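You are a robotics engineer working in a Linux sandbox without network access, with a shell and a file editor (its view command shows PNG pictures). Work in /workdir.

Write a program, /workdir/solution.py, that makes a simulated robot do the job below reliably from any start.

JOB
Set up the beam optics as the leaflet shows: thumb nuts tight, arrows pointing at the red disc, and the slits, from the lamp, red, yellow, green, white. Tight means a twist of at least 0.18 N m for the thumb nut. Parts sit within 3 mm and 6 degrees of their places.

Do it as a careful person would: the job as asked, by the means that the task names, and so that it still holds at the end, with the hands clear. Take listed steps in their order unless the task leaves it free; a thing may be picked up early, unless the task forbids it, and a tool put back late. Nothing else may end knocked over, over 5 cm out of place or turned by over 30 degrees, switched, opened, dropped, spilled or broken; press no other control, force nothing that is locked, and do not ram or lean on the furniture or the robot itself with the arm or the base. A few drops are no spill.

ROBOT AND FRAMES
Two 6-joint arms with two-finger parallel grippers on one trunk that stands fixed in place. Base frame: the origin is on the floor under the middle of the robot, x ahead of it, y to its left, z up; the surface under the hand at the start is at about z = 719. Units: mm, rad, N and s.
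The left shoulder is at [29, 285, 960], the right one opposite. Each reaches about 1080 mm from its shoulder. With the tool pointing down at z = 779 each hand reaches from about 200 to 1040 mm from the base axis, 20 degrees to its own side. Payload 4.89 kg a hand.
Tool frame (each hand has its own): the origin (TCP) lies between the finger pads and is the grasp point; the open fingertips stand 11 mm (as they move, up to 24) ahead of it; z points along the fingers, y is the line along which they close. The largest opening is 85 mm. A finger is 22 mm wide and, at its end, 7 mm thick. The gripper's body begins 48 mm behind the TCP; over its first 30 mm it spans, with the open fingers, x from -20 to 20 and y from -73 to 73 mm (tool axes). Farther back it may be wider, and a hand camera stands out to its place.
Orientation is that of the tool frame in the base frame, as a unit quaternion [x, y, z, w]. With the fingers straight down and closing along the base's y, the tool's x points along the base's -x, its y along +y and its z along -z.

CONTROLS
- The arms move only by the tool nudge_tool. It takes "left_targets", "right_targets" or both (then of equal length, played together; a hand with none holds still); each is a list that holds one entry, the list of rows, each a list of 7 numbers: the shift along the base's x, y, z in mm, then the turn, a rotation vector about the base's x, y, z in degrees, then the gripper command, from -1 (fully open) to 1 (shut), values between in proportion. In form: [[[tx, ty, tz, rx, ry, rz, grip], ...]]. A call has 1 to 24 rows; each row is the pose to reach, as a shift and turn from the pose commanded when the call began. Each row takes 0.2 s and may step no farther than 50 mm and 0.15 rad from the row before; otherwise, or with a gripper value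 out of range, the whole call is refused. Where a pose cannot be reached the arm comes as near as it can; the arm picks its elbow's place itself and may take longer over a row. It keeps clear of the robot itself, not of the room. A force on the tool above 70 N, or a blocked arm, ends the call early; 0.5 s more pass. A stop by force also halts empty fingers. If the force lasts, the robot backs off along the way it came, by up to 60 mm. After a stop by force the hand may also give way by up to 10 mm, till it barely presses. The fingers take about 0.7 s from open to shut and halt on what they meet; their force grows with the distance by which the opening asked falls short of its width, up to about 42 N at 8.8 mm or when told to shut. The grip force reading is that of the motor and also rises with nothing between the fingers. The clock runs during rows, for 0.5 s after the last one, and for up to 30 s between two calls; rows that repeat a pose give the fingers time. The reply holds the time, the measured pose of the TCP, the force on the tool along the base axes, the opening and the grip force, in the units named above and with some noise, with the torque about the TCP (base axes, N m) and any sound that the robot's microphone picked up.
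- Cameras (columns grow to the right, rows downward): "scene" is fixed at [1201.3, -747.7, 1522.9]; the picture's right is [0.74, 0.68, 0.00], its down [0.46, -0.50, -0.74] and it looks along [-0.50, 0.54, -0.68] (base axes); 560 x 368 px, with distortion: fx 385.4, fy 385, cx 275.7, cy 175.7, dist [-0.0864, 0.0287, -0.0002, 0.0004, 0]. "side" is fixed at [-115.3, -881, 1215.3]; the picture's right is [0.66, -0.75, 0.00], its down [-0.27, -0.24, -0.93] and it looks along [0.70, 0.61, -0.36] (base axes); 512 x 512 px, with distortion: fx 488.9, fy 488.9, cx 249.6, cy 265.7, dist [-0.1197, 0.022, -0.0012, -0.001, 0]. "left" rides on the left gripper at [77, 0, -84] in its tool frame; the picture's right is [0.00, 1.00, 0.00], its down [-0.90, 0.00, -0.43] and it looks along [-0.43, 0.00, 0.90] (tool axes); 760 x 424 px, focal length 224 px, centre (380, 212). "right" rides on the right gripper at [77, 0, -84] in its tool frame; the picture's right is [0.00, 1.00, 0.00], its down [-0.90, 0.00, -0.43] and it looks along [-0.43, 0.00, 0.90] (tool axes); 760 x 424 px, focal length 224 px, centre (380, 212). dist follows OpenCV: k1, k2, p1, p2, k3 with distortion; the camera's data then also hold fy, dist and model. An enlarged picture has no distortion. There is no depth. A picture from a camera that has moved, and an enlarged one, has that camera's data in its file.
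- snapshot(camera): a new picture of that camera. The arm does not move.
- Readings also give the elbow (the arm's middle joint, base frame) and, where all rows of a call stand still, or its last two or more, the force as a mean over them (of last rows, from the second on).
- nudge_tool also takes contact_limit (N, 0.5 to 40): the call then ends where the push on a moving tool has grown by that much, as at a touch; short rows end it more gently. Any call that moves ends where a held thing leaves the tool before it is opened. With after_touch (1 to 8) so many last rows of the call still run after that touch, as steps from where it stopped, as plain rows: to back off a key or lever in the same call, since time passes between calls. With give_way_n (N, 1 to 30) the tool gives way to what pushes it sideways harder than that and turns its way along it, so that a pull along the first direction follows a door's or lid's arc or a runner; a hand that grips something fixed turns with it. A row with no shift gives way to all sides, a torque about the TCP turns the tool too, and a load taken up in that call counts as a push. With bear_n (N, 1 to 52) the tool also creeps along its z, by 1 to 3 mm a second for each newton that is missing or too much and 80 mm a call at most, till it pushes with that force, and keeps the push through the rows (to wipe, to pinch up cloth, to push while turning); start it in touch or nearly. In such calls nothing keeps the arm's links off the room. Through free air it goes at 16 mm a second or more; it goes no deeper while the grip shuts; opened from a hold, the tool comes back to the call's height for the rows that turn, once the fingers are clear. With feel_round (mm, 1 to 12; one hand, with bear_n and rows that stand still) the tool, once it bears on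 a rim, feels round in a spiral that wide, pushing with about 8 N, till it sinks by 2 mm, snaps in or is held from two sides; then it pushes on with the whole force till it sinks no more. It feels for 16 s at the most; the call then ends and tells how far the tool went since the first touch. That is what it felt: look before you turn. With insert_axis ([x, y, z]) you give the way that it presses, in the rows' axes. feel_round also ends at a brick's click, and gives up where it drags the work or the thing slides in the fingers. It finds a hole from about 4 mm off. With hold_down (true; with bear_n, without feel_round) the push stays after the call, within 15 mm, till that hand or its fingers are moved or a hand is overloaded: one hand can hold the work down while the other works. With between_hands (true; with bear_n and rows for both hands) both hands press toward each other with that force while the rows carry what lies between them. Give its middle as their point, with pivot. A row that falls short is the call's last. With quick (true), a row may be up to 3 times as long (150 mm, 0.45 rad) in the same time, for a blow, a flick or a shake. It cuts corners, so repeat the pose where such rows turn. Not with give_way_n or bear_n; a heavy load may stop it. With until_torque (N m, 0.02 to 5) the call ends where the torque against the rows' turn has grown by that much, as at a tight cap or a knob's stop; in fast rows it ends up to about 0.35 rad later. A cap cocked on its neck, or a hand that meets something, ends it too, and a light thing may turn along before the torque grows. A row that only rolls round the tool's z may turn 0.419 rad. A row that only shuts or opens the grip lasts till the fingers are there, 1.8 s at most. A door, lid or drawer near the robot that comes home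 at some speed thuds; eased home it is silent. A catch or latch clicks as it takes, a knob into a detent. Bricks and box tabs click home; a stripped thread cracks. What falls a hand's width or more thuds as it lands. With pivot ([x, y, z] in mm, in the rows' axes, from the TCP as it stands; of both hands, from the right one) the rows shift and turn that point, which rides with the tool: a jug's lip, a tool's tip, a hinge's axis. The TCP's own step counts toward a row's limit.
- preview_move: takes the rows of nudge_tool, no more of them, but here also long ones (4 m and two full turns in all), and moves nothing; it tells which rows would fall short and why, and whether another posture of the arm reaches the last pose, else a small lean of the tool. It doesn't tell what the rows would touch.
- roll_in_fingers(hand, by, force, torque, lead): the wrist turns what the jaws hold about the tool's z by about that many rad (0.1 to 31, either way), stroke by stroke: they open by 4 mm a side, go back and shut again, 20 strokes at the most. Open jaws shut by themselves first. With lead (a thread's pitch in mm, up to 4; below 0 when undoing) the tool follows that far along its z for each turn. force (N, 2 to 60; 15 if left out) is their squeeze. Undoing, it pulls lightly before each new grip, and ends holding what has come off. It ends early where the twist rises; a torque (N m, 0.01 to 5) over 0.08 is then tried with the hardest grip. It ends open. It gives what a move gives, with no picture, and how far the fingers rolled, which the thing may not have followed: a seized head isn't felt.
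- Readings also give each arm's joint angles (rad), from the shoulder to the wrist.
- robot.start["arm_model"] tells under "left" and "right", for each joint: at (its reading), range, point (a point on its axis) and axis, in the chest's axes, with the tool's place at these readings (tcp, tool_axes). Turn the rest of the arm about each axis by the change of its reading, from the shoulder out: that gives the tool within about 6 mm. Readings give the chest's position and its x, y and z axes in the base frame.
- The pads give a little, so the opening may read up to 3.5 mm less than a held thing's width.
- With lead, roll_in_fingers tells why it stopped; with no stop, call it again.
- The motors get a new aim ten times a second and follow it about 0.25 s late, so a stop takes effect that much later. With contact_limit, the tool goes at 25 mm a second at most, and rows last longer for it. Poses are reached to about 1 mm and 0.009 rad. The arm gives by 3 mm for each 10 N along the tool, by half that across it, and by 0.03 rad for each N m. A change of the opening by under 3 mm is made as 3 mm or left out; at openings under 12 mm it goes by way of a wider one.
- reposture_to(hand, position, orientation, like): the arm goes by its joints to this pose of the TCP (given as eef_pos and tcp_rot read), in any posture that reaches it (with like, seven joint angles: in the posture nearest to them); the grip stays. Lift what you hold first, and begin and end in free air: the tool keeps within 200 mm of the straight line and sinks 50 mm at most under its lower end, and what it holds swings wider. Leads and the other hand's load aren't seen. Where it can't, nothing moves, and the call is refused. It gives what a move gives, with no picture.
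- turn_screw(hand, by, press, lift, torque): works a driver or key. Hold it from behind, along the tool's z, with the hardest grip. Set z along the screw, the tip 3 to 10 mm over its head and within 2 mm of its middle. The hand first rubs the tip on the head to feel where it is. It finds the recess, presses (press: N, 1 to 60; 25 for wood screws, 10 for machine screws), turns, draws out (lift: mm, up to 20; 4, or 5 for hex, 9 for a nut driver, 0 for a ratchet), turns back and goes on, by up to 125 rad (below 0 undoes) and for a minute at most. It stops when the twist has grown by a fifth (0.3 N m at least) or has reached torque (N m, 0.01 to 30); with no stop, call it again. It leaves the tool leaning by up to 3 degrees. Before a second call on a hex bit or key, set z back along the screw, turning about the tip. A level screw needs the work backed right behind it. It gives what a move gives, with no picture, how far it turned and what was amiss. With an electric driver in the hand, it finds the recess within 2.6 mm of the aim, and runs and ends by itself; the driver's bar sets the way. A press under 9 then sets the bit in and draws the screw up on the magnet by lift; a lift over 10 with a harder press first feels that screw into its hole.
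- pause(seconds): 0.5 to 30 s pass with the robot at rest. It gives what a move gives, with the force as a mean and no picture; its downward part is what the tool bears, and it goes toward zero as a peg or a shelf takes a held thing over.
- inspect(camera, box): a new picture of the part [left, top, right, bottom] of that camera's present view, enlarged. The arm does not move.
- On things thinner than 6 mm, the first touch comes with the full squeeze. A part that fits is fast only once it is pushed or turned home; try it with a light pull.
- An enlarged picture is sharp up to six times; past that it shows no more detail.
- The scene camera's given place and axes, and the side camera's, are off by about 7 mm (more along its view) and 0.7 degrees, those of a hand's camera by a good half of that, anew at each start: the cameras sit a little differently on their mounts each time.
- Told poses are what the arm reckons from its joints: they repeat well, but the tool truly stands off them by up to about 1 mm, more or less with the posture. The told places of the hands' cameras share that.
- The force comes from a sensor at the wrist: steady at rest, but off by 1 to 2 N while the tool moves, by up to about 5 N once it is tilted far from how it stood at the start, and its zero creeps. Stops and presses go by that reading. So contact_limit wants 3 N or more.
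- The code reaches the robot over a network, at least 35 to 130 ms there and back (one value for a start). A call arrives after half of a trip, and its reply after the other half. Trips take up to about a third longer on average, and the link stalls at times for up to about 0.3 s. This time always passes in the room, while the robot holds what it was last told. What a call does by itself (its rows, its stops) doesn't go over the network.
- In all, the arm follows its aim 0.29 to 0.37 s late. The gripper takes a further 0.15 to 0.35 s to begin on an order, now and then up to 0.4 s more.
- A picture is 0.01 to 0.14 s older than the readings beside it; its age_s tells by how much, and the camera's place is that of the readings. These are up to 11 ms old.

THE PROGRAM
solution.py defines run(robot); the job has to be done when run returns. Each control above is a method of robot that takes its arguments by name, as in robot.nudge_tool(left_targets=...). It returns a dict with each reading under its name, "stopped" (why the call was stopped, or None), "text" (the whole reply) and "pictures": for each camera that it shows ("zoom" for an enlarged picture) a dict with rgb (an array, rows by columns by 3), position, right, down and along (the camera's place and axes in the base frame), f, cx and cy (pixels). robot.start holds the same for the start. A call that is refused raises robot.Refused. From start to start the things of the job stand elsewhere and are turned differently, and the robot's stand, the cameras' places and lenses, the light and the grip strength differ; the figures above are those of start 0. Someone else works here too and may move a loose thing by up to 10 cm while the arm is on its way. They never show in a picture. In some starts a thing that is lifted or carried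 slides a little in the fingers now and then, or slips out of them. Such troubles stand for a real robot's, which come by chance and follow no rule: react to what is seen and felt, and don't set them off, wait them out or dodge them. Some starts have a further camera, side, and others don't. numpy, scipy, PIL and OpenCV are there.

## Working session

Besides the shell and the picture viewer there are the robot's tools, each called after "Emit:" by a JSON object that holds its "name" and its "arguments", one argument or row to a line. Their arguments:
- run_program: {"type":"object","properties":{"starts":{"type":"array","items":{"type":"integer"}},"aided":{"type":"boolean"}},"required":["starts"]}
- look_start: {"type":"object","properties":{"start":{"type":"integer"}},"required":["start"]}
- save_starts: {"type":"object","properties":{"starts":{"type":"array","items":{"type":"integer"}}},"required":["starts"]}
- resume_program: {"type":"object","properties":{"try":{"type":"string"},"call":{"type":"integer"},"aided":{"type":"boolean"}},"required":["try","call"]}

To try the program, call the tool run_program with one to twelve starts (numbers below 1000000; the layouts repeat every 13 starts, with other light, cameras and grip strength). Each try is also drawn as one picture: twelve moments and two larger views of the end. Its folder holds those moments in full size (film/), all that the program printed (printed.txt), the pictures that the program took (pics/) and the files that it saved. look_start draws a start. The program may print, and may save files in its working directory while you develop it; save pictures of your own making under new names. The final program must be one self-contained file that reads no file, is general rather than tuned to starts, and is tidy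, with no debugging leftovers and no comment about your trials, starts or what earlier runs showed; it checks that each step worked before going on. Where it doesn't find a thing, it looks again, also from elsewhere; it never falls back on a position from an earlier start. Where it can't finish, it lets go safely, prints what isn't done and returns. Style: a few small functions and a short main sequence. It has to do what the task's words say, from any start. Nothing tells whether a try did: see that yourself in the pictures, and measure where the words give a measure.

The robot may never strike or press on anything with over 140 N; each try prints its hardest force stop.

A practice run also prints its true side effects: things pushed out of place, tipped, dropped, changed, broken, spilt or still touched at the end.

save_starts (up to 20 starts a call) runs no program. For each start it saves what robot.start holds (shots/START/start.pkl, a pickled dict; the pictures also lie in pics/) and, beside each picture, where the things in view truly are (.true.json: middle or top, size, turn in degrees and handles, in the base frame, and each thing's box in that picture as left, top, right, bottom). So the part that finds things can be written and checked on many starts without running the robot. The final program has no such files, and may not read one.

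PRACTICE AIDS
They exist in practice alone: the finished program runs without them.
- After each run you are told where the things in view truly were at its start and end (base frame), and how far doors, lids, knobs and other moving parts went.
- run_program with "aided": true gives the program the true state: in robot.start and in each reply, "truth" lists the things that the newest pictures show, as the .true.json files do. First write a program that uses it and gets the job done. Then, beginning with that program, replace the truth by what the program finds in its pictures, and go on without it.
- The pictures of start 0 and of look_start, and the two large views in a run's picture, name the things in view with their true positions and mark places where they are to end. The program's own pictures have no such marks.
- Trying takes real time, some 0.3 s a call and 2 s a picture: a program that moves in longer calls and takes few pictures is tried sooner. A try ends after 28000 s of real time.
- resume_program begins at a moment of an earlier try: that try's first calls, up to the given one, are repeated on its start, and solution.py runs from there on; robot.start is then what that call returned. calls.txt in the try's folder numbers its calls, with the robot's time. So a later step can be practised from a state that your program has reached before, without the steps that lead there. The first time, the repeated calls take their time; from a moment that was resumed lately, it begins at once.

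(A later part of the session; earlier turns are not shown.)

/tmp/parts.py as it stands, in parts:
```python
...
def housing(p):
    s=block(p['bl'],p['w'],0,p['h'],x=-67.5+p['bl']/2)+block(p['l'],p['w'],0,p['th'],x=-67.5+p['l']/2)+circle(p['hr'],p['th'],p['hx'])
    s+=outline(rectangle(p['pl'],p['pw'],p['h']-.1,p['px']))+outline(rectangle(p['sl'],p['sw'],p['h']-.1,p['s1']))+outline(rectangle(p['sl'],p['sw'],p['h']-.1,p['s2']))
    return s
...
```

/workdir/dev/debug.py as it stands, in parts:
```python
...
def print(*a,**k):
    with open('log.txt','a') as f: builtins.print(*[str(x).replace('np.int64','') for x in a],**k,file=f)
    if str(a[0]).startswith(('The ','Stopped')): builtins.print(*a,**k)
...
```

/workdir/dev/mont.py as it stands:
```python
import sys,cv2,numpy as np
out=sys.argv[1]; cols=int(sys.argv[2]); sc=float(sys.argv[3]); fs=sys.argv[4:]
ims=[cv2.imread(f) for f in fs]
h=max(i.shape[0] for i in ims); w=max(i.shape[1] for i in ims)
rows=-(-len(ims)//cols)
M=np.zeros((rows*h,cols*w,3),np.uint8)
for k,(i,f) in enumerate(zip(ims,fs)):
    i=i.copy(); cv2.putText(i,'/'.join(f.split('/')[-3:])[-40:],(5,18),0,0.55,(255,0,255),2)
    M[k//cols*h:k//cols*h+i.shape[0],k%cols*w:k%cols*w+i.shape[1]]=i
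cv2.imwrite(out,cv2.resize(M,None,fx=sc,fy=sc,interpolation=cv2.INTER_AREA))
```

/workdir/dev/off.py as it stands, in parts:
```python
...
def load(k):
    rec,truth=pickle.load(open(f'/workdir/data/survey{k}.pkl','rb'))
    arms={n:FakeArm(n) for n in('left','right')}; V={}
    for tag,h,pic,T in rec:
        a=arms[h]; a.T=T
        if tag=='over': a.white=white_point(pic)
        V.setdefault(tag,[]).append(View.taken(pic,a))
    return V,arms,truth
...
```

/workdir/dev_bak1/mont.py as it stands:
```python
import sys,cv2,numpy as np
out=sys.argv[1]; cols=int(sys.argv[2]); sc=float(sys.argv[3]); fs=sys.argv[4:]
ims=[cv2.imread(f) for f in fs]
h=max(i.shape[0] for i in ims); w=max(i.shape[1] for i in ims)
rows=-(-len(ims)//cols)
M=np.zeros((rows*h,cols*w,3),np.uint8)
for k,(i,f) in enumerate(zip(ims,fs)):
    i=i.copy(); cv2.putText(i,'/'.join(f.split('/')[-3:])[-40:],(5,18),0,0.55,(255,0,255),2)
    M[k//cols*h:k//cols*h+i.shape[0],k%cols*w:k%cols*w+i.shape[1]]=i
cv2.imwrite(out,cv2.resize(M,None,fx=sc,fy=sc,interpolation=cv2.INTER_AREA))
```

Emit:
{"name": "run_program", "arguments": {
  "starts": [44,45,46,50]
}}

```text
start 44: the program crashed; ended at 2 s after 2 calls; force stops 0; side effects: none; picture: runs/016_start44/film.png
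truly, at the start (base frame, mm): optics rail middle [907.0, 79.0, 743.0], turned -85.0 degrees; blue slit housing middle [759.0, 536.0, 743.0], turned 167.0 degrees; collimator block middle [979.0, 311.0, 744.0], turned -57.0 degrees; orange slit housing middle [521.0, -208.0, 743.0], turned 66.0 degrees; collimator block middle [668.0, -361.0, 744.0], turned 33.0 degrees; green slit card middle [1016.0, -362.0, 726.0], turned -122.0 degrees; red slit card middle [968.0, -470.0, 726.0], turned 33.0 degrees; white slit card middle [776.0, -363.0, 726.0], turned -146.0 degrees; yellow slit card middle [920.0, -501.0, 726.0], turned 94.0 degrees; setting lamp middle [737.0, 385.0, 755.0], turned -17.0 degrees; light sensor middle [880.0, -235.0, 767.0], turned -137.0 degrees; sample table middle [1109.0, -342.0, 732.0], turned 132.0 degrees; test disc middle [986.0, 451.0, 735.0], turned 174.0 degrees; thumb nut middle [684.0, 226.0, 741.0], turned -176.0 degrees; thumb nut middle [799.0, -102.0, 731.0], turned -168.0 degrees; purple slit card middle [807.0, -462.0, 752.0], turned 4.0 degrees
truly, at the end (base frame, mm): optics rail middle [907.0, 79.0, 743.0], turned -85.0 degrees; blue slit housing middle [759.0, 536.0, 743.0], turned 167.0 degrees; collimator block middle [979.0, 311.0, 744.0], turned -57.0 degrees; orange slit housing middle [521.0, -208.0, 743.0], turned 66.0 degrees; collimator block middle [668.0, -361.0, 744.0], turned 33.0 degrees; green slit card middle [1016.0, -362.0, 726.0], turned -122.0 degrees; red slit card middle [968.0, -470.0, 726.0], turned 33.0 degrees; white slit card middle [776.0, -363.0, 726.0], turned -146.0 degrees; yellow slit card middle [920.0, -501.0, 726.0], turned 94.0 degrees; setting lamp middle [737.0, 385.0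, 755.0], turned -17.0 degrees; light sensor middle [880.0, -235.0, 767.0], turned -137.0 degrees; sample table middle [1109.0, -342.0, 732.0], turned 132.0 degrees; test disc middle [986.0, 451.0, 735.0], turned 174.0 degrees; thumb nut middle [684.0, 226.0, 741.0], turned -176.0 degrees; thumb nut middle [799.0, -102.0, 731.0], turned -168.0 degrees; purple slit card middle [807.0, -462.0, 752.0], turned 4.0 degrees
Traceback (most recent call last):
  File "solution.py", line 1437, in run
    parts = get_bearings(bench)
  File "solution.py", line 1405, in get_bearings
    bench.rail = calibrate(bench, find_rail(bench))
                                  ~~~~~~~~~^^^^^^^
  File "solution.py", line 947, in find_rail
    views.append(arm.picture())
                 ~~~~~~~~~~~^^
  File "solution.py", line 780, in picture
    return View.taken(self.link("snapshot", camera=self.name)["pictures"][self.name], self)
                      ~~~~~~~~~^^^^^^^^^^^^^^^^^^^^^^^^^^^^^^
  File "solution.py", line 653, in __call__
    CALLS.append((control, reply["clock"], reply["stopped"], [reply.get(h + "_contact_force") for h in ("left", "right")], reply["text"].split("chest axes")[-1].partition("\n")[2]))  # DEBUG
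                           ~~~~~^^^^^^^^^
KeyError: 'clock'

start 45: the program crashed; ended at 2 s after 2 calls; force stops 0; side effects: none; picture: runs/016_start45/film.png
truly, at the start (base frame, mm): optics rail middle [912.0, 138.0, 739.0], turned -93.0 degrees; blue slit housing middle [744.0, 585.0, 748.0], turned -88.0 degrees; collimator block middle [778.0, 150.0, 740.0], turned 172.0 degrees; orange slit housing middle [656.0, -145.0, 750.0], turned -178.0 degrees; collimator block middle [833.0, 39.0, 740.0], turned 128.0 degrees; green slit card middle [558.0, -240.0, 722.0], turned 76.0 degrees; red slit card middle [993.0, -402.0, 722.0], turned 110.0 degrees; white slit card middle [685.0, -332.0, 722.0], turned 72.0 degrees; yellow slit card middle [1019.0, -321.0, 722.0], turned -119.0 degrees; setting lamp middle [808.0, 363.0, 746.0], turned -72.0 degrees; light sensor middle [602.0, -342.0, 746.0], turned 101.0 degrees; sample table middle [1018.0, -173.0, 728.0], turned 16.0 degrees; test disc middle [929.0, 469.0, 732.0], turned -176.0 degrees; thumb nut middle [692.0, 315.0, 737.0], turned 116.0 degrees; thumb nut middle [819.0, -134.0, 727.0], turned -24.0 degrees; parts board middle [713.0, 413.0, 721.0], turned -95.0 degrees
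truly, at the end (base frame, mm): optics rail middle [912.0, 138.0, 739.0], turned -93.0 degrees; blue slit housing middle [744.0, 585.0, 748.0], turned -88.0 degrees; collimator block middle [778.0, 150.0, 740.0], turned 172.0 degrees; orange slit housing middle [656.0, -145.0, 750.0], turned -178.0 degrees; collimator block middle [833.0, 39.0, 740.0], turned 128.0 degrees; green slit card middle [558.0, -240.0, 722.0], turned 76.0 degrees; red slit card middle [993.0, -402.0, 722.0], turned 110.0 degrees; white slit card middle [685.0, -332.0, 722.0], turned 72.0 degrees; yellow slit card middle [1019.0, -321.0, 722.0], turned -119.0 degrees; setting lamp middle [808.0, 363.0, 746.0], turned -72.0 degrees; light sensor middle [602.0, -342.0, 746.0], turned 101.0 degrees; sample table middle [1018.0, -173.0, 728.0], turned 16.0 degrees; test disc middle [929.0, 469.0, 732.0], turned -176.0 degrees; thumb nut middle [692.0, 315.0, 737.0], turned 116.0 degrees; thumb nut middle [819.0, -134.0, 727.0], turned -24.0 degrees; parts board middle [719.0, -111.0, 721.0], turned -94.0 degrees
Traceback (most recent call last):
  File "solution.py", line 1437, in run
    parts = get_bearings(bench)
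  File "solution.py", line 1405, in get_bearings
    bench.rail = calibrate(bench, find_rail(bench))
                                  ~~~~~~~~~^^^^^^^
  File "solution.py", line 947, in find_rail
    views.append(arm.picture())
                 ~~~~~~~~~~~^^
  File "solution.py", line 780, in picture
    return View.taken(self.link("snapshot", camera=self.name)["pictures"][self.name], self)
                      ~~~~~~~~~^^^^^^^^^^^^^^^^^^^^^^^^^^^^^^
  File "solution.py", line 653, in __call__
    CALLS.append((control, reply["clock"], reply["stopped"], [reply.get(h + "_contact_force") for h in ("left", "right")], reply["text"].split("chest axes")[-1].partition("\n")[2]))  # DEBUG
                           ~~~~~^^^^^^^^^
KeyError: 'clock'

start 46: the program crashed; ended at 2 s after 2 calls; force stops 0; side effects: none; picture: runs/016_start46/film.png
truly, at the start (base frame, mm): optics rail middle [839.0, 64.0, 737.0], turned -82.0 degrees; blue slit housing middle [476.0, 316.0, 745.0], turned 51.0 degrees; collimator block middle [561.0, 444.0, 738.0], turned 46.0 degrees; orange slit housing middle [955.0, -434.0, 737.0], turned -82.0 degrees; collimator block middle [761.0, 35.0, 738.0], turned -96.0 degrees; green slit card middle [538.0, -235.0, 721.0], turned 119.0 degrees; red slit card middle [699.0, -510.0, 721.0], turned 3.0 degrees; white slit card middle [755.0, -44.0, 721.0], turned -17.0 degrees; yellow slit card middle [989.0, -177.0, 721.0], turned -116.0 degrees; setting lamp middle [718.0, 560.0, 744.0], turned 32.0 degrees; light sensor middle [641.0, -265.0, 755.0], turned 24.0 degrees; sample table middle [759.0, -345.0, 728.0], turned -43.0 degrees; test disc middle [867.0, 470.0, 726.0], turned 67.0 degrees; thumb nut middle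 [624.0, 207.0, 736.0], turned 9.0 degrees; thumb nut middle [633.0, -21.0, 727.0], turned 4.0 degrees; parts board middle [671.0, -197.0, 720.0], turned -88.0 degrees
truly, at the end (base frame, mm): optics rail middle [839.0, 64.0, 737.0], turned -82.0 degrees; blue slit housing middle [476.0, 316.0, 745.0], turned 51.0 degrees; collimator block middle [561.0, 444.0, 738.0], turned 46.0 degrees; orange slit housing middle [955.0, -434.0, 737.0], turned -82.0 degrees; collimator block middle [761.0, 35.0, 738.0], turned -96.0 degrees; green slit card middle [538.0, -235.0, 721.0], turned 119.0 degrees; red slit card middle [699.0, -510.0, 721.0], turned 3.0 degrees; white slit card middle [755.0, -44.0, 721.0], turned -17.0 degrees; yellow slit card middle [989.0, -177.0, 721.0], turned -116.0 degrees; setting lamp middle [718.0, 560.0, 744.0], turned 32.0 degrees; light sensor middle [641.0, -265.0, 755.0], turned 24.0 degrees; sample table middle [759.0, -345.0, 728.0], turned -43.0 degrees; test disc middle [867.0, 470.0, 726.0], turned 67.0 degrees; thumb nut middle [624.0, 207.0, 736.0], turned 9.0 degrees; thumb nut middle [633.0, -21.0, 727.0], turned 4.0 degrees; parts board middle [671.0, -197.0, 720.0], turned -88.0 degrees
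Traceback (most recent call last):
  File "solution.py", line 1437, in run
    parts = get_bearings(bench)
  File "solution.py", line 1405, in get_bearings
    bench.rail = calibrate(bench, find_rail(bench))
                                  ~~~~~~~~~^^^^^^^
  File "solution.py", line 947, in find_rail
    views.append(arm.picture())
                 ~~~~~~~~~~~^^
  File "solution.py", line 780, in picture
    return View.taken(self.link("snapshot", camera=self.name)["pictures"][self.name], self)
                      ~~~~~~~~~^^^^^^^^^^^^^^^^^^^^^^^^^^^^^^
  File "solution.py", line 653, in __call__
    CALLS.append((control, reply["clock"], reply["stopped"], [reply.get(h + "_contact_force") for h in ("left", "right")], reply["text"].split("chest axes")[-1].partition("\n")[2]))  # DEBUG
                           ~~~~~^^^^^^^^^
KeyError: 'clock'

start 50: the program crashed; ended at 2 s after 2 calls; force stops 0; side effects: none; picture: runs/016_start50/film.png
truly, at the start (base frame, mm): optics rail middle [888.0, 38.0, 744.0], turned -85.0 degrees; blue slit housing middle [717.0, 20.0, 744.0], turned 102.0 degrees; collimator block middle [775.0, 70.0, 745.0], turned -156.0 degrees; orange slit housing middle [555.0, -161.0, 744.0], turned 73.0 degrees; collimator block middle [795.0, -81.0, 745.0], turned -110.0 degrees; green slit card middle [572.0, -444.0, 726.0], turned -101.0 degrees; red slit card middle [529.0, -309.0, 726.0], turned 180.0 degrees; white slit card middle [1020.0, -352.0, 726.0], turned -102.0 degrees; yellow slit card middle [905.0, -395.0, 726.0], turned -65.0 degrees; setting lamp middle [782.0, 359.0, 752.0], turned 89.0 degrees; light sensor middle [785.0, -266.0, 758.0], turned 66.0 degrees; sample table middle [1048.0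, -220.0, 733.0], turned -162.0 degrees; test disc middle [911.0, 398.0, 736.0], turned 4.0 degrees; thumb nut middle [677.0, 239.0, 741.0], turned 66.0 degrees; thumb nut middle [635.0, -2.0, 731.0], turned -106.0 degrees; parts board middle [717.0, -233.0, 725.0], turned -85.0 degrees
truly, at the end (base frame, mm): optics rail middle [888.0, 38.0, 744.0], turned -85.0 degrees; blue slit housing middle [717.0, 20.0, 744.0], turned 102.0 degrees; collimator block middle [775.0, 70.0, 745.0], turned -156.0 degrees; orange slit housing middle [555.0, -161.0, 744.0], turned 73.0 degrees; collimator block middle [795.0, -81.0, 745.0], turned -110.0 degrees; green slit card middle [572.0, -444.0, 726.0], turned -101.0 degrees; red slit card middle [529.0, -309.0, 726.0], turned 180.0 degrees; white slit card middle [1020.0, -352.0, 726.0], turned -102.0 degrees; yellow slit card middle [905.0, -395.0, 726.0], turned -65.0 degrees; setting lamp middle [782.0, 359.0, 752.0], turned 89.0 degrees; light sensor middle [785.0, -266.0, 758.0], turned 66.0 degrees; sample table middle [1048.0, -220.0, 733.0], turned -162.0 degrees; test disc middle [911.0, 398.0, 736.0], turned 4.0 degrees; thumb nut middle [677.0, 239.0, 741.0], turned 66.0 degrees; thumb nut middle [635.0, -2.0, 731.0], turned -106.0 degrees; parts board middle [717.0, -233.0, 725.0], turned -85.0 degrees
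Traceback (most recent call last):
  File "solution.py", line 1437, in run
    parts = get_bearings(bench)
  File "solution.py", line 1405, in get_bearings
    bench.rail = calibrate(bench, find_rail(bench))
                                  ~~~~~~~~~^^^^^^^
  File "solution.py", line 947, in find_rail
    views.append(arm.picture())
                 ~~~~~~~~~~~^^
  File "solution.py", line 780, in picture
    return View.taken(self.link("snapshot", camera=self.name)["pictures"][self.name], self)
                      ~~~~~~~~~^^^^^^^^^^^^^^^^^^^^^^^^^^^^^^
  File "solution.py", line 653, in __call__
    CALLS.append((control, reply["clock"], reply["stopped"], [reply.get(h + "_contact_force") for h in ("left", "right")], reply["text"].split("chest axes")[-1].partition("\n")[2]))  # DEBUG
                           ~~~~~^^^^^^^^^
KeyError: 'clock'
```

```bash
cd /workdir; cat > dev/brief.py <<'E'
"""condensed logs: only unusual lines"""
import sys,re,glob
def nums(s): return [float(x) for x in re.findall(r'-?\d+\.?\d*',s)]
for d in sys.argv[1:]:
    d=glob.glob(f'/workdir/runs/{d}*')[0]; print('==',d.split('/')[-1]); out=[]
    for l in open(d+'/log.txt'):
        l=re.sub(r' +',' ',l.rstrip()).replace('[ ','[').replace(' ]',']')
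        if not l.startswith(' '):
            if l.startswith(('The','Stop')): out.append('!! '+l)
            else: out.append('\n'+re.sub('thumb | of the| housing(?<=of the blue housing)| slit| card','',l).rsplit(' ',1)[0].split('.')[0]+':')
            continue
        l=l.strip(); n=nums(l)
        if l.startswith('examine') and n[0]>=.68: continue
        if l.startswith('take'):
            if n[4]>.65 and max(map(abs,n[5:]))<2: l=f"{l.split()[1][0].upper()}{'s' if 'STAGE' in l else ''}{n[0]:.0f}({n[2]:.0f}/{n[3]:.0f})"
        if l.startswith('in hand') and 'SLID' not in l and 'host' in l and n[0]>.5 and max(map(abs,n[1:7]))<2.2 and n[7]>.6*n[8] and max(map(abs,n[9:]))<2.2: continue
        if l.startswith('down'): l=f'v{n[2]:.0f}'
        if l.startswith('seated') and max(map(abs,n[:2]))<1.6 and (abs(n[2])<1.8 or 6<n[2]<9) and n[3]<3.5 and n[4]>.6*n[5] and max(map(abs,n[6:]))<2.2: l='ok'
        if l.startswith('torques'): l=f'T{max(n)}'
        out.append(l)
    print(' | '.join(out).replace(' | \n','\n').replace(': |',':'))
E
python dev/brief.py 016 017 018 019
```

```text
== 016_start44Traceback (most recent call last):
  File "/workdir/dev/brief.py", line 6, in <module>
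    for l in open(d+'/log.txt'):
             ~~~~^^^^^^^^^^^^^^
FileNotFoundError: [Errno 2] No such file or directory: '/workdir/runs/016_start44/log.txt'
```

Emit:
{"name": "run_program", "arguments": {
  "starts": [44,45,46,50]
}}

```text
start 44: the program ran to its end; ended at 1968 s after 798 calls; force stops 0; side effects: none; picture: runs/017_start44/film.png
truly, at the start (base frame, mm): optics rail middle [907.0, 79.0, 743.0], turned -85.0 degrees; blue slit housing middle [759.0, 536.0, 743.0], turned 167.0 degrees; collimator block middle [979.0, 311.0, 744.0], turned -57.0 degrees; orange slit housing middle [521.0, -208.0, 743.0], turned 66.0 degrees; collimator block middle [668.0, -361.0, 744.0], turned 33.0 degrees; green slit card middle [1016.0, -362.0, 726.0], turned -122.0 degrees; red slit card middle [968.0, -470.0, 726.0], turned 33.0 degrees; white slit card middle [776.0, -363.0, 726.0], turned -146.0 degrees; yellow slit card middle [920.0, -501.0, 726.0], turned 94.0 degrees; setting lamp middle [737.0, 385.0, 755.0], turned -17.0 degrees; light sensor middle [880.0, -235.0, 767.0], turned -137.0 degrees; sample table middle [1109.0, -342.0, 732.0], turned 132.0 degrees; test disc middle [986.0, 451.0, 735.0], turned 174.0 degrees; thumb nut middle [684.0, 226.0, 741.0], turned -176.0 degrees; thumb nut middle [799.0, -102.0, 731.0], turned -168.0 degrees; purple slit card middle [807.0, -462.0, 752.0], turned 4.0 degrees
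truly, at the end (base frame, mm): optics rail middle [905.0, 80.0, 743.0], turned -85.0 degrees; blue slit housing middle [893.0, 202.0, 764.0], turned -84.0 degrees; collimator block middle [921.0, -91.0, 785.0], turned -85.0 degrees; orange slit housing middle [916.0, -40.0, 764.0], turned 95.0 degrees; collimator block middle [888.0, 253.0, 785.0], turned 95.0 degrees; green slit card middle [916.0, -38.0, 787.0], turned 95.0 degrees; red slit card middle [891.0, 225.0, 787.0], turned 96.0 degrees; white slit card middle [919.0, -63.0, 787.0], turned -85.0 degrees; yellow slit card middle [893.0, 200.0, 787.0], turned -84.0 degrees; setting lamp middle [883.0, 311.0, 773.0], turned -84.0 degrees; light sensor middle [926.0, -150.0, 773.0], turned 96.0 degrees; sample table middle [904.0, 81.0, 754.0], turned 139.0 degrees; test disc middle [904.0, 81.0, 768.0], turned -145.0 degrees; thumb nut middle [898.0, 151.0, 761.0], turned -116.0 degrees; thumb nut middle [911.0, 10.0, 761.0], turned -100.0 degrees
The red disc: the fingers did not close on it.
The beam optics are set up.

start 45: the program ran to its end; ended at 1785 s after 758 calls; force stops 0; side effects: none; picture: runs/017_start45/film.png
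truly, at the start (base frame, mm): optics rail middle [912.0, 138.0, 739.0], turned -93.0 degrees; blue slit housing middle [744.0, 585.0, 748.0], turned -88.0 degrees; collimator block middle [778.0, 150.0, 740.0], turned 172.0 degrees; orange slit housing middle [656.0, -145.0, 750.0], turned -178.0 degrees; collimator block middle [833.0, 39.0, 740.0], turned 128.0 degrees; green slit card middle [558.0, -240.0, 722.0], turned 76.0 degrees; red slit card middle [993.0, -402.0, 722.0], turned 110.0 degrees; white slit card middle [685.0, -332.0, 722.0], turned 72.0 degrees; yellow slit card middle [1019.0, -321.0, 722.0], turned -119.0 degrees; setting lamp middle [808.0, 363.0, 746.0], turned -72.0 degrees; light sensor middle [602.0, -342.0, 746.0], turned 101.0 degrees; sample table middle [1018.0, -173.0, 728.0], turned 16.0 degrees; test disc middle [929.0, 469.0, 732.0], turned -176.0 degrees; thumb nut middle [692.0, 315.0, 737.0], turned 116.0 degrees; thumb nut middle [819.0, -134.0, 727.0], turned -24.0 degrees; parts board middle [713.0, 413.0, 721.0], turned -95.0 degrees
truly, at the end (base frame, mm): optics rail middle [913.0, 137.0, 739.0], turned -92.0 degrees; blue slit housing middle [918.0, 256.0, 759.0], turned -93.0 degrees; collimator block middle [920.0, 306.0, 779.0], turned -93.0 degrees; orange slit housing middle [909.0, 18.0, 759.0], turned 88.0 degrees; collimator block middle [907.0, -32.0, 779.0], turned 88.0 degrees; green slit card middle [909.0, 21.0, 781.0], turned -92.0 degrees; red slit card middle [919.0, 278.0, 781.0], turned 87.0 degrees; white slit card middle [908.0, -4.0, 781.0], turned -92.0 degrees; yellow slit card middle [918.0, 253.0, 781.0], turned 87.0 degrees; setting lamp middle [923.0, 362.0, 768.0], turned -92.0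 degrees; light sensor middle [905.0, -87.0, 768.0], turned 88.0 degrees; sample table middle [913.0, 137.0, 749.0], turned 12.0 degrees; test disc middle [913.0, 138.0, 763.0], turned 151.0 degrees; thumb nut middle [916.0, 206.0, 756.0], turned -12.0 degrees; thumb nut middle [911.0, 68.0, 756.0], turned -120.0 degrees
The blue housing: it was no longer there.
The red slit card: it did not go in.
The beam optics are set up.

start 46: the program ran to its end; ended at 1940 s after 778 calls; force stops 0; side effects: none; picture: runs/017_start46/film.png
truly, at the start (base frame, mm): optics rail middle [839.0, 64.0, 737.0], turned -82.0 degrees; blue slit housing middle [476.0, 316.0, 745.0], turned 51.0 degrees; collimator block middle [561.0, 444.0, 738.0], turned 46.0 degrees; orange slit housing middle [955.0, -434.0, 737.0], turned -82.0 degrees; collimator block middle [761.0, 35.0, 738.0], turned -96.0 degrees; green slit card middle [538.0, -235.0, 721.0], turned 119.0 degrees; red slit card middle [699.0, -510.0, 721.0], turned 3.0 degrees; white slit card middle [755.0, -44.0, 721.0], turned -17.0 degrees; yellow slit card middle [989.0, -177.0, 721.0], turned -116.0 degrees; setting lamp middle [718.0, 560.0, 744.0], turned 32.0 degrees; light sensor middle [641.0, -265.0, 755.0], turned 24.0 degrees; sample table middle [759.0, -345.0, 728.0], turned -43.0 degrees; test disc middle [867.0, 470.0, 726.0], turned 67.0 degrees; thumb nut middle [624.0, 207.0, 736.0], turned 9.0 degrees; thumb nut middle [633.0, -21.0, 727.0], turned 4.0 degrees; parts board middle [671.0, -197.0, 720.0], turned -88.0 degrees
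truly, at the end (base frame, mm): optics rail middle [834.0, 68.0, 737.0], turned -82.0 degrees; blue slit housing middle [818.0, 182.0, 757.0], turned -82.0 degrees; collimator block middle [811.0, 230.0, 777.0], turned 98.0 degrees; orange slit housing middle [850.0, -46.0, 757.0], turned 98.0 degrees; collimator block middle [856.0, -94.0, 777.0], turned -82.0 degrees; green slit card middle [849.0, -44.0, 778.0], turned -82.0 degrees; red slit card middle [815.0, 204.0, 778.0], turned 98.0 degrees; white slit card middle [853.0, -68.0, 778.0], turned -82.0 degrees; yellow slit card middle [818.0, 179.0, 778.0], turned 98.0 degrees; setting lamp middle [804.0, 285.0, 765.0], turned -82.0 degrees; light sensor middle [864.0, -149.0, 765.0], turned 98.0 degrees; sample table middle [833.0, 68.0, 747.0], turned -33.0 degrees; test disc middle [867.0, 470.0, 726.0], turned 67.0 degrees; thumb nut middle [824.0, 134.0, 754.0], turned 34.0 degrees; thumb nut middle [843.0, 1.0, 754.0], turned -92.0 degrees
The blue housing: the rail was not where it had been.
The blue housing: the rail was not where it had been.
The thumb nut of the blue housing: the rail was not where it had been.
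The red disc: no way to grip it was found.
The red disc: no way to grip it was found.
The red disc: no way to grip it was found.
The red disc: no way to grip it was found.
The red disc: no way to grip it was found.
The red disc: no way to grip it was found.
The red disc: no way to grip it was found.
The red disc: no way to grip it was found.
The red disc: no way to grip it was found.
The red disc: no way to grip it was found.
Stopped, as the red disc could not be fitted. Not done: red disc.

start 50: the program ran to its end; ended at 1689 s after 715 calls; force stops 0; side effects: none; picture: runs/017_start50/film.png
truly, at the start (base frame, mm): optics rail middle [888.0, 38.0, 744.0], turned -85.0 degrees; blue slit housing middle [717.0, 20.0, 744.0], turned 102.0 degrees; collimator block middle [775.0, 70.0, 745.0], turned -156.0 degrees; orange slit housing middle [555.0, -161.0, 744.0], turned 73.0 degrees; collimator block middle [795.0, -81.0, 745.0], turned -110.0 degrees; green slit card middle [572.0, -444.0, 726.0], turned -101.0 degrees; red slit card middle [529.0, -309.0, 726.0], turned 180.0 degrees; white slit card middle [1020.0, -352.0, 726.0], turned -102.0 degrees; yellow slit card middle [905.0, -395.0, 726.0], turned -65.0 degrees; setting lamp middle [782.0, 359.0, 752.0], turned 89.0 degrees; light sensor middle [785.0, -266.0, 758.0], turned 66.0 degrees; sample table middle [1048.0, -220.0, 733.0], turned -162.0 degrees; test disc middle [911.0, 398.0, 736.0], turned 4.0 degrees; thumb nut middle [677.0, 239.0, 741.0], turned 66.0 degrees; thumb nut middle [635.0, -2.0, 731.0], turned -106.0 degrees; parts board middle [717.0, -233.0, 725.0], turned -85.0 degrees
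truly, at the end (base frame, mm): optics rail middle [888.0, 38.0, 744.0], turned -85.0 degrees; blue slit housing middle [877.0, 165.0, 766.0], turned -85.0 degrees; collimator block middle [872.0, 218.0, 788.0], turned -85.0 degrees; orange slit housing middle [899.0, -88.0, 766.0], turned 95.0 degrees; collimator block middle [903.0, -141.0, 788.0], turned -85.0 degrees; green slit card middle [898.0, -86.0, 790.0], turned 95.0 degrees; red slit card middle [875.0, 189.0, 790.0], turned 95.0 degrees; white slit card middle [900.0, -112.0, 790.0], turned -85.0 degrees; yellow slit card middle [877.0, 162.0, 790.0], turned 95.0 degrees; setting lamp middle [867.0, 280.0, 775.0], turned -85.0 degrees; light sensor middle [908.0, -203.0, 775.0], turned 95.0 degrees; sample table middle [888.0, 39.0, 755.0], turned -158.0 degrees; test disc middle [887.0, 39.0, 770.0], turned -27.0 degrees; thumb nut middle [894.0, -35.0, 763.0], turned 87.0 degrees; thumb nut middle [881.0, 112.0, 763.0], turned -63.0 degrees
The orange housing: the rail was not where it had been.
The beam optics are set up.
```

```bash
cd /workdir; python dev/brief.py 017
```

```text
== 017_start44
sweep spare card 0.54 d1 [805. -462. 753.] tilt 1 | sweep sample table 0.56 d1 [1107. -343. 729.] tilt 5
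blue housing 152: L15(0/0) | v1 | ok
orange housing 235: R36(15/15) | in hand 0.85 [-0.7 0.1 1.] [0.2 -0. -0.] host [220, 409, [0.2, 0.6, -0.0], -0.1] | in hand 0.83 [0. 0. 0.2] [-0. -0. 0.] host [257, 446, [0.1, 0.4, 0.0], -0.0] | v2 | ok
nut blue 296: L43(1/0) | v7 | ok | stroke left 180 lean 0 | T0.04 | T0.33 | tight after 2700 [-0.6 0.4 0.] | ok
nut orange housing 601: L54(14/15) | v7 | ok | stroke left 120 lean 15 | T0.35 | tight after 2520 [1.6 -1.2 0.] | ok
collimator blue 923: direct inf | Rs106(0/0) | L18(0/0) | v0 | ok
collimator orange housing 1061: L85(30/30) | v0 | ok
red 1131: direct inf | Rs258(4/0) | L138(60/30) | v-0 | ok
yellow 1249: direct inf | Rs376(1/0) | direct 236 | L236(60/30) | v11 | FEEL [-0.3 -3.4 7.7] | ok
white 1395: direct 323 | Rs238(1/0) | L126(45/45) | v-0 | ok
green 1521: direct 244 | R244(60/30) | v26 | FEEL [-0.4 0.6 10.2] | v26 | FEEL [0.1 1.6 9.] | v11 | FEEL [-1. 3.2 5.7] | ok
lamp 1653: L20(3/15) | v-1 | ok
sensor 1712: R21(1/0) | v0 | ok
sample table 1776: R98(43/45) | v8 | FEEL [0.3 -0.9 -1.2] | ok
red disc 1841: L165(15/15) | !! The red disc: the fingers did not close on it. | direct inf | Ls307(13/30) | L81(1/0) | v-0 | ok | !! The beam optics are set up. | real 2137 cpu 318
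== 017_start45
sweep lamp 0.58 d1 [808. 364. 746.] tilt 0
blue housing 154: take left cost 18 w 42 lean 8/0 like 0.00 [-0.9 1.9 0.] | !! The blue housing: it was no longer there. | L19(0/0) | v2 | ok
orange housing 269: R34(15/15) | v2 | ok
nut blue 333: L42(1/0) | v7 | ok | stroke left 180 lean 0 | T0.27 | tight after 2160 [0.9 -0.8 0.] | ok
nut orange housing 579: L58(15/15) | v7 | seated? [0.3 0.6 5.7] 0.5 [1744, 2038, [0.3, -0.1, -0.2], -0.0] | stroke left 150 lean 15 | T0.32 | tight after 2850 [0.6 -0. 0.] | ok
collimator blue 914: L20(0/0) | v0 | ok
collimator orange housing 967: R32(15/15) | v25 | FEEL [0. -0.4 0.3] | ok
red 1030: direct inf | Rs287(16/15) | L141(58/30) | v26 | FEEL [-0.9 -4.2 16.9] | in hand 0.46 [0.3 0.3 0.8] [-0.1 0. -0.] host [215, 223, [-0.1, -0.1, 0.0], 0.0] | v27 | FEEL [2.2 1.2 22.1] | in hand 0.47 SLID [-0.5 -8.7 3.3] [-9.2 0.6 0.] host [202, 211, [0.1, 0.5, 0.1], 0.0] | in hand 0.43 [-0. 0. 0.7] [-0.1 0. -0.] host [214, 230, [-0.1, -0.5, 0.0], 0.0] | in hand 0.36 SLID [0. 0. 5.1] [-0. 0. -0.] host [233, 242, [0.3, 0.2, 0.0], 0.0] | v36 | FEEL [1.9 -2.2 9.] | !! The red slit card: it did not go in. | L195(60/30) | v-0 | ok
yellow 1268: direct inf | Rs293(15/15) | L145(59/30) | v24 | FEEL [0.1 0.6 0.1] | ok
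white 1392: L147(45/45) | v28 | FEEL [0.8 -0.6 2.4] | ok
green 1466: L143(45/45) | v27 | FEEL [0.3 -1.4 1.7] | ok
lamp 1541: L16(0/0) | v-1 | ok
sensor 1589: R22(0/0) | v8 | FEEL [0.4 2. -0.4] | ok
sample table 1667: R70(29/30) | v-1 | ok
red disc 1735: L80(1/0) | v-0 | ok | !! The beam optics are set up. | real 2007 cpu 248
== 017_start46
sweep spare card 0.49 d1 [738. -439. 747.] tilt 3 | sweep yellow slit card 0.59 d1 [990. -176. 720.] tilt 89 | sweep thumb nut of the orange housing 0.54 d1 [633. -21. 726.] tilt 90
blue housing 155: L17(7/0) | in hand 0.90 [1. 0.4 0.2] [0.1 0. -0.1] The blue housing: the rail was not where it had been. | L20(6/0) | in hand 0.88 [0.4 0.5 0.4] [0.2 0. -0.] The blue housing: the rail was not where it had been. | L24(10/15) | in hand 0.88 [0.3 0.6 0.] [0. -0. 0.] host [109, 222, [0.0, -0.5, -0.0], 0.0] | in hand 0.89 [0.1 0.2 0.6] [0. 0. -0.] host [110, 236, [0.0, 0.2, 0.0], -0.1] | v1 | ok
orange housing 346: R19(0/0) | in hand 0.89 [-0.9 -0.3 0.6] [0.1 0. -0.1] host [208, 435, [0.1, -0.4, -0.0], 0.0] | in hand 0.87 [0.2 -0.1 0.2] [-0.1 -0. 0.] host [208, 402, [0.1, -0.2, 0.0], 0.1] | v1 | ok
nut blue 410: L46(1/0) | v6 | ok | stroke left 180 lean 0 | T0.29 | tight after 3060 [-3.3 2.6 0.] | !! The thumb nut of the blue housing: the rail was not where it had been. | ok
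nut orange housing 754: L131(31/60) | v6 | ok | stroke right 180 lean 0 | T0.25 | tight after 2520 [-1.4 0.5 0.] | ok
collimator blue 1064: L18(0/0) | v25 | FEEL [0.1 0.3 0.2] | ok
collimator orange housing 1124: R19(1/0) | v0 | ok
red 1184: R141(30/60) | v-1 | ok
yellow 1249: R145(30/60) | v-1 | ok
white 1324: direct inf | Rs249(1/0) | L137(60/30) | v27 | FEEL [-0.1 1. 0.4] | ok
green 1453: L140(30/60) | v-2 | ok
lamp 1528: L12(0/0) | v0 | ok
sensor 1589: R14(0/0) | v0 | ok
sample table 1648: R46(11/0) | v9 | FEEL [-0.8 -0.6 -0.2] | ok
red disc 1731: direct inf | !! The red disc: no way to grip it was found. | direct inf | !! The red disc: no way to grip it was found. | direct inf | !! The red disc: no way to grip it was found. | direct inf | !! The red disc: no way to grip it was found. | direct inf | !! The red disc: no way to grip it was found. | direct inf | !! The red disc: no way to grip it was found. | direct inf | !! The red disc: no way to grip it was found. | direct inf | !! The red disc: no way to grip it was found. | direct inf | !! The red disc: no way to grip it was found. | direct inf | !! The red disc: no way to grip it was found. | !! Stopped, as the red disc could not be fitted. Not done: red disc. | real 2098 cpu 284
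== 017_start50

blue housing 152: L16(0/0) | v1 | ok
orange housing 242: R17(0/0) | in hand 0.90 [-0.6 0. -0.1] [0.1 -0. -0.] The orange housing: the rail was not where it had been. | R21(0/0) | in hand 0.88 [-0.7 -0. 0.2] [0. -0. -0.] host [242, 441, [-1.0, 0.3, 0.1], 0.2] | in hand 0.90 [-0.1 -0.1 0.] [0. 0. -0.] host [238, 440, [0.6, -0.1, 0.0], -0.1] | v1 | ok
nut blue 354: L42(1/0) | v6 | ok | stroke left 180 lean 0 | T0.22 | T0.24 | tight after 2160 [-1. 0.1 0.] | ok
nut orange housing 607: L50(14/15) | v6 | ok | stroke right 150 lean 15 | T0.25 | tight after 2100 [-0.6 -0.3 0.] | ok
collimator blue 862: L17(0/0) | v1 | ok
collimator orange housing 924: R19(0/0) | v-0 | ok
red 983: direct inf | Rs242(1/0) | L128(59/30) | v27 | FEEL [-0.4 -0.2 -0.1] | ok
yellow 1106: direct inf | Rs246(1/0) | R131(30/60) | v-0 | ok
white 1227: direct inf | Rs364(15/15) | L127(31/60) | in hand 0.59 [0. 0.1 -0.6] [0. -0. 0.] host [195, 212, [0.5, -2.5, 0.2], 0.0] | v29 | FEEL [-0.4 2. 0.3] | seated? [0. -0.3 -1.1] 0.8 [1219, 1472, [-1.5, 3.2, -0.0], 0.0]
green 1357: direct 204 | R204(60/30) | v12 | FEEL [0.1 0.8 -0.1] | ok
lamp 1446: L15(0/0) | v-0 | ok
sensor 1509: R24(10/15) | v-0 | ok
sample table 1564: R66(31/30) | v7 | FEEL [-0.3 0.2 -2.2] | ok
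red disc 1627: L83(2/0) | v0 | ok | !! The beam optics are set up. | real 1806 cpu 265
```

```bash
cd /workdir && grep -A14 "^red disc" runs/017_start44/log.txt | cut -c1-150; grep -A3 "^red disc" runs/017_start46/log.txt; grep -A10 "^red slit" runs/017_start45/log.txt | cut -c1-150; ls runs/017_start44 | grep red_disc;  ls runs/017_start45 | grep red_slit | tr '\n' ' '; python dev/mont.py /tmp/m.png 1 0.8 $(ls runs/017_start44/*ex_red_disc* | head -2) $(ls runs/017_start46/*ex_red_disc* | head -1); python - <<'E'
import pickle
s=pickle.load(open('/workdir/runs/017_start46/state.pkl','rb'))
for x in s['strokes'][:20]: print(x)
E
```

```text
red disc 1841.5 308
  examine 0.86 d73 [985. 450. 735.] tilt 2
  take left cost 165 w 49 lean 15/15 like 0.82 [-0.1 -0.3 -0. ]
The red disc: the fingers did not close on it.
  examine 0.94 d74 [997. 449. 733.] tilt 17
  direct inf
  take left STAGE cost 307 w 49 lean 13/30 like 0.86 [-0.9  0.5 -0. ]
  examine 0.95 d76 [504. -85. 726.] tilt 1
  take left cost 81 w 49 lean 1/0 like 0.90 [-0.2 -0.1 -0. ]
  in hand 0.87 [ 0.3  0.2 -0.2] [0.1 0.6 0. ] host [167, 171, [-0.3, 0.0, -0.0], 0.0]
  in hand 0.86 [-0.1 -0.4 -0.2] [ 0.   0.1 -0. ] host [148, 150, [-0.1, -0.6, 0.0], 0.0]
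  in hand 0.88 [ 0.1 -0.1 -0.1] [ 0. -0.  0.] host [150, 152, [-0.1, -0.0, 0.0], 0.0]
  down [ 0.3 -0.2 -0.4]
  examine 0.90 d80 [903.  80. 769.] tilt 2
  seated? [-0.4 -0.1  0.5] 1.8 [561, 584, [0.1, 0.0, -0.0], -0.0]
red disc 1731.8 250
  examine 0.90 d64 [867. 470. 726.] tilt 16
  direct inf
The red disc: no way to grip it was found.
red slit card 1030.1 171
  examine 0.84 d30 [ 993. -401.  722.] tilt 91
  direct inf
  take right STAGE cost 287 w 29 lean 16/15 like 0.85 [-0.1 -1.2  0. ]
  examine 0.75 d32 [550.   9. 722.] tilt 88
  take left cost 141 w 29 lean 58/30 like 0.83 [ 1.3 -0.6  0. ]
  in hand 0.77 [ 0.5 -0.7 -0.6] [-0.8  0.  -0. ] host [199, 205, [0.7, -0.9, -0.0], 0.0]
  in hand 0.77 [ 0.  -0.5 -0. ] [-0.9  0.  -0. ] host [211, 220, [0.1, 0.2, 0.0], -0.0]
  down [-0.1 -0.7 25.9]
  FEEL [-0.9 -4.2 16.9]
  in hand 0.46 [0.3 0.3 0.8] [-0.1  0.  -0. ] host [215, 223, [-0.1, -0.1, 0.0], 0.0]
d073_ex_red_disc.jpg
d074_ex_red_disc.jpg
d076_ex_red_disc.jpg
d077_red_disc.jpg
d078_red_disc.jpg
d079_red_disc.jpg
d080_ex_red_disc.jpg
d030_ex_red_slit_card.jpg d032_ex_red_slit_card.jpg d033_red_slit_card.jpg d034_red_slit_card.jpg d035_red_slit_card.jpg d036_red_slit_card.jpg d037_red_slit_card.jpg d038_red_slit_card.jpg d039_red_slit_card.jpg d040_ex_red_slit_card.jpg d041_ex_red_slit_card.jpg d042_red_slit_card.jpg d043_red_slit_card.jpg d044_ex_red_slit_card.jpg ([0.2, -0.2], [2.2, -5.6, 1.0], 0.06, False)
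([0.4, -0.3], [-4.4, -7.1, 0.6], 0.03, False)
([-0.1, 0.0], [-11.0, -6.5, 2.4], 0.06, False)
([-0.3, 0.2], [-10.1, -4.9, 2.8], 0.07, False)
([-0.3, 0.3], [-13.5, -3.4, 2.4], 0.09, False)
([-0.5, 0.3], [-12.9, -2.8, 2.8], 0.05, False)
([-0.3, 0.1], [-8.9, -4.7, 3.3], 0.03, False)
([0.2, -0.1], [-8.1, -5.6, -0.3], 0.04, False)
([-0.4, 0.3], [-14.6, -5.1, 4.9], 0.08, False)
([-0.5, 0.4], [-13.5, -5.6, 2.1], 0.07, False)
([-0.2, 0.2], [-7.4, -2.9, 2.7], 0.04, False)
([0.3, -0.0], [-8.0, -5.4, 0.4], 0.05, False)
([-0.3, 0.2], [-14.8, -5.0, 3.9], 0.07, False)
([-0.5, 0.5], [-13.0, -5.4, 2.1], 0.07, False)
([-0.3, 0.1], [-13.8, -6.8, 2.6], 0.06, False)
([-0.3, 0.3], [-12.6, -7.0, 2.3], 0.06, False)
([-0.2, 0.2], [-11.7, -4.8, 3.7], 0.07, False)
([-0.2, 0.2], [-0.9, 2.5, 0.0], -0.16, True)
([-0.2, 0.1], [-0.2, 0.3, 2.1], 0.04, False)
([-0.2, 0.2], [-2.3, -3.1, 2.6], 0.04, False)
```

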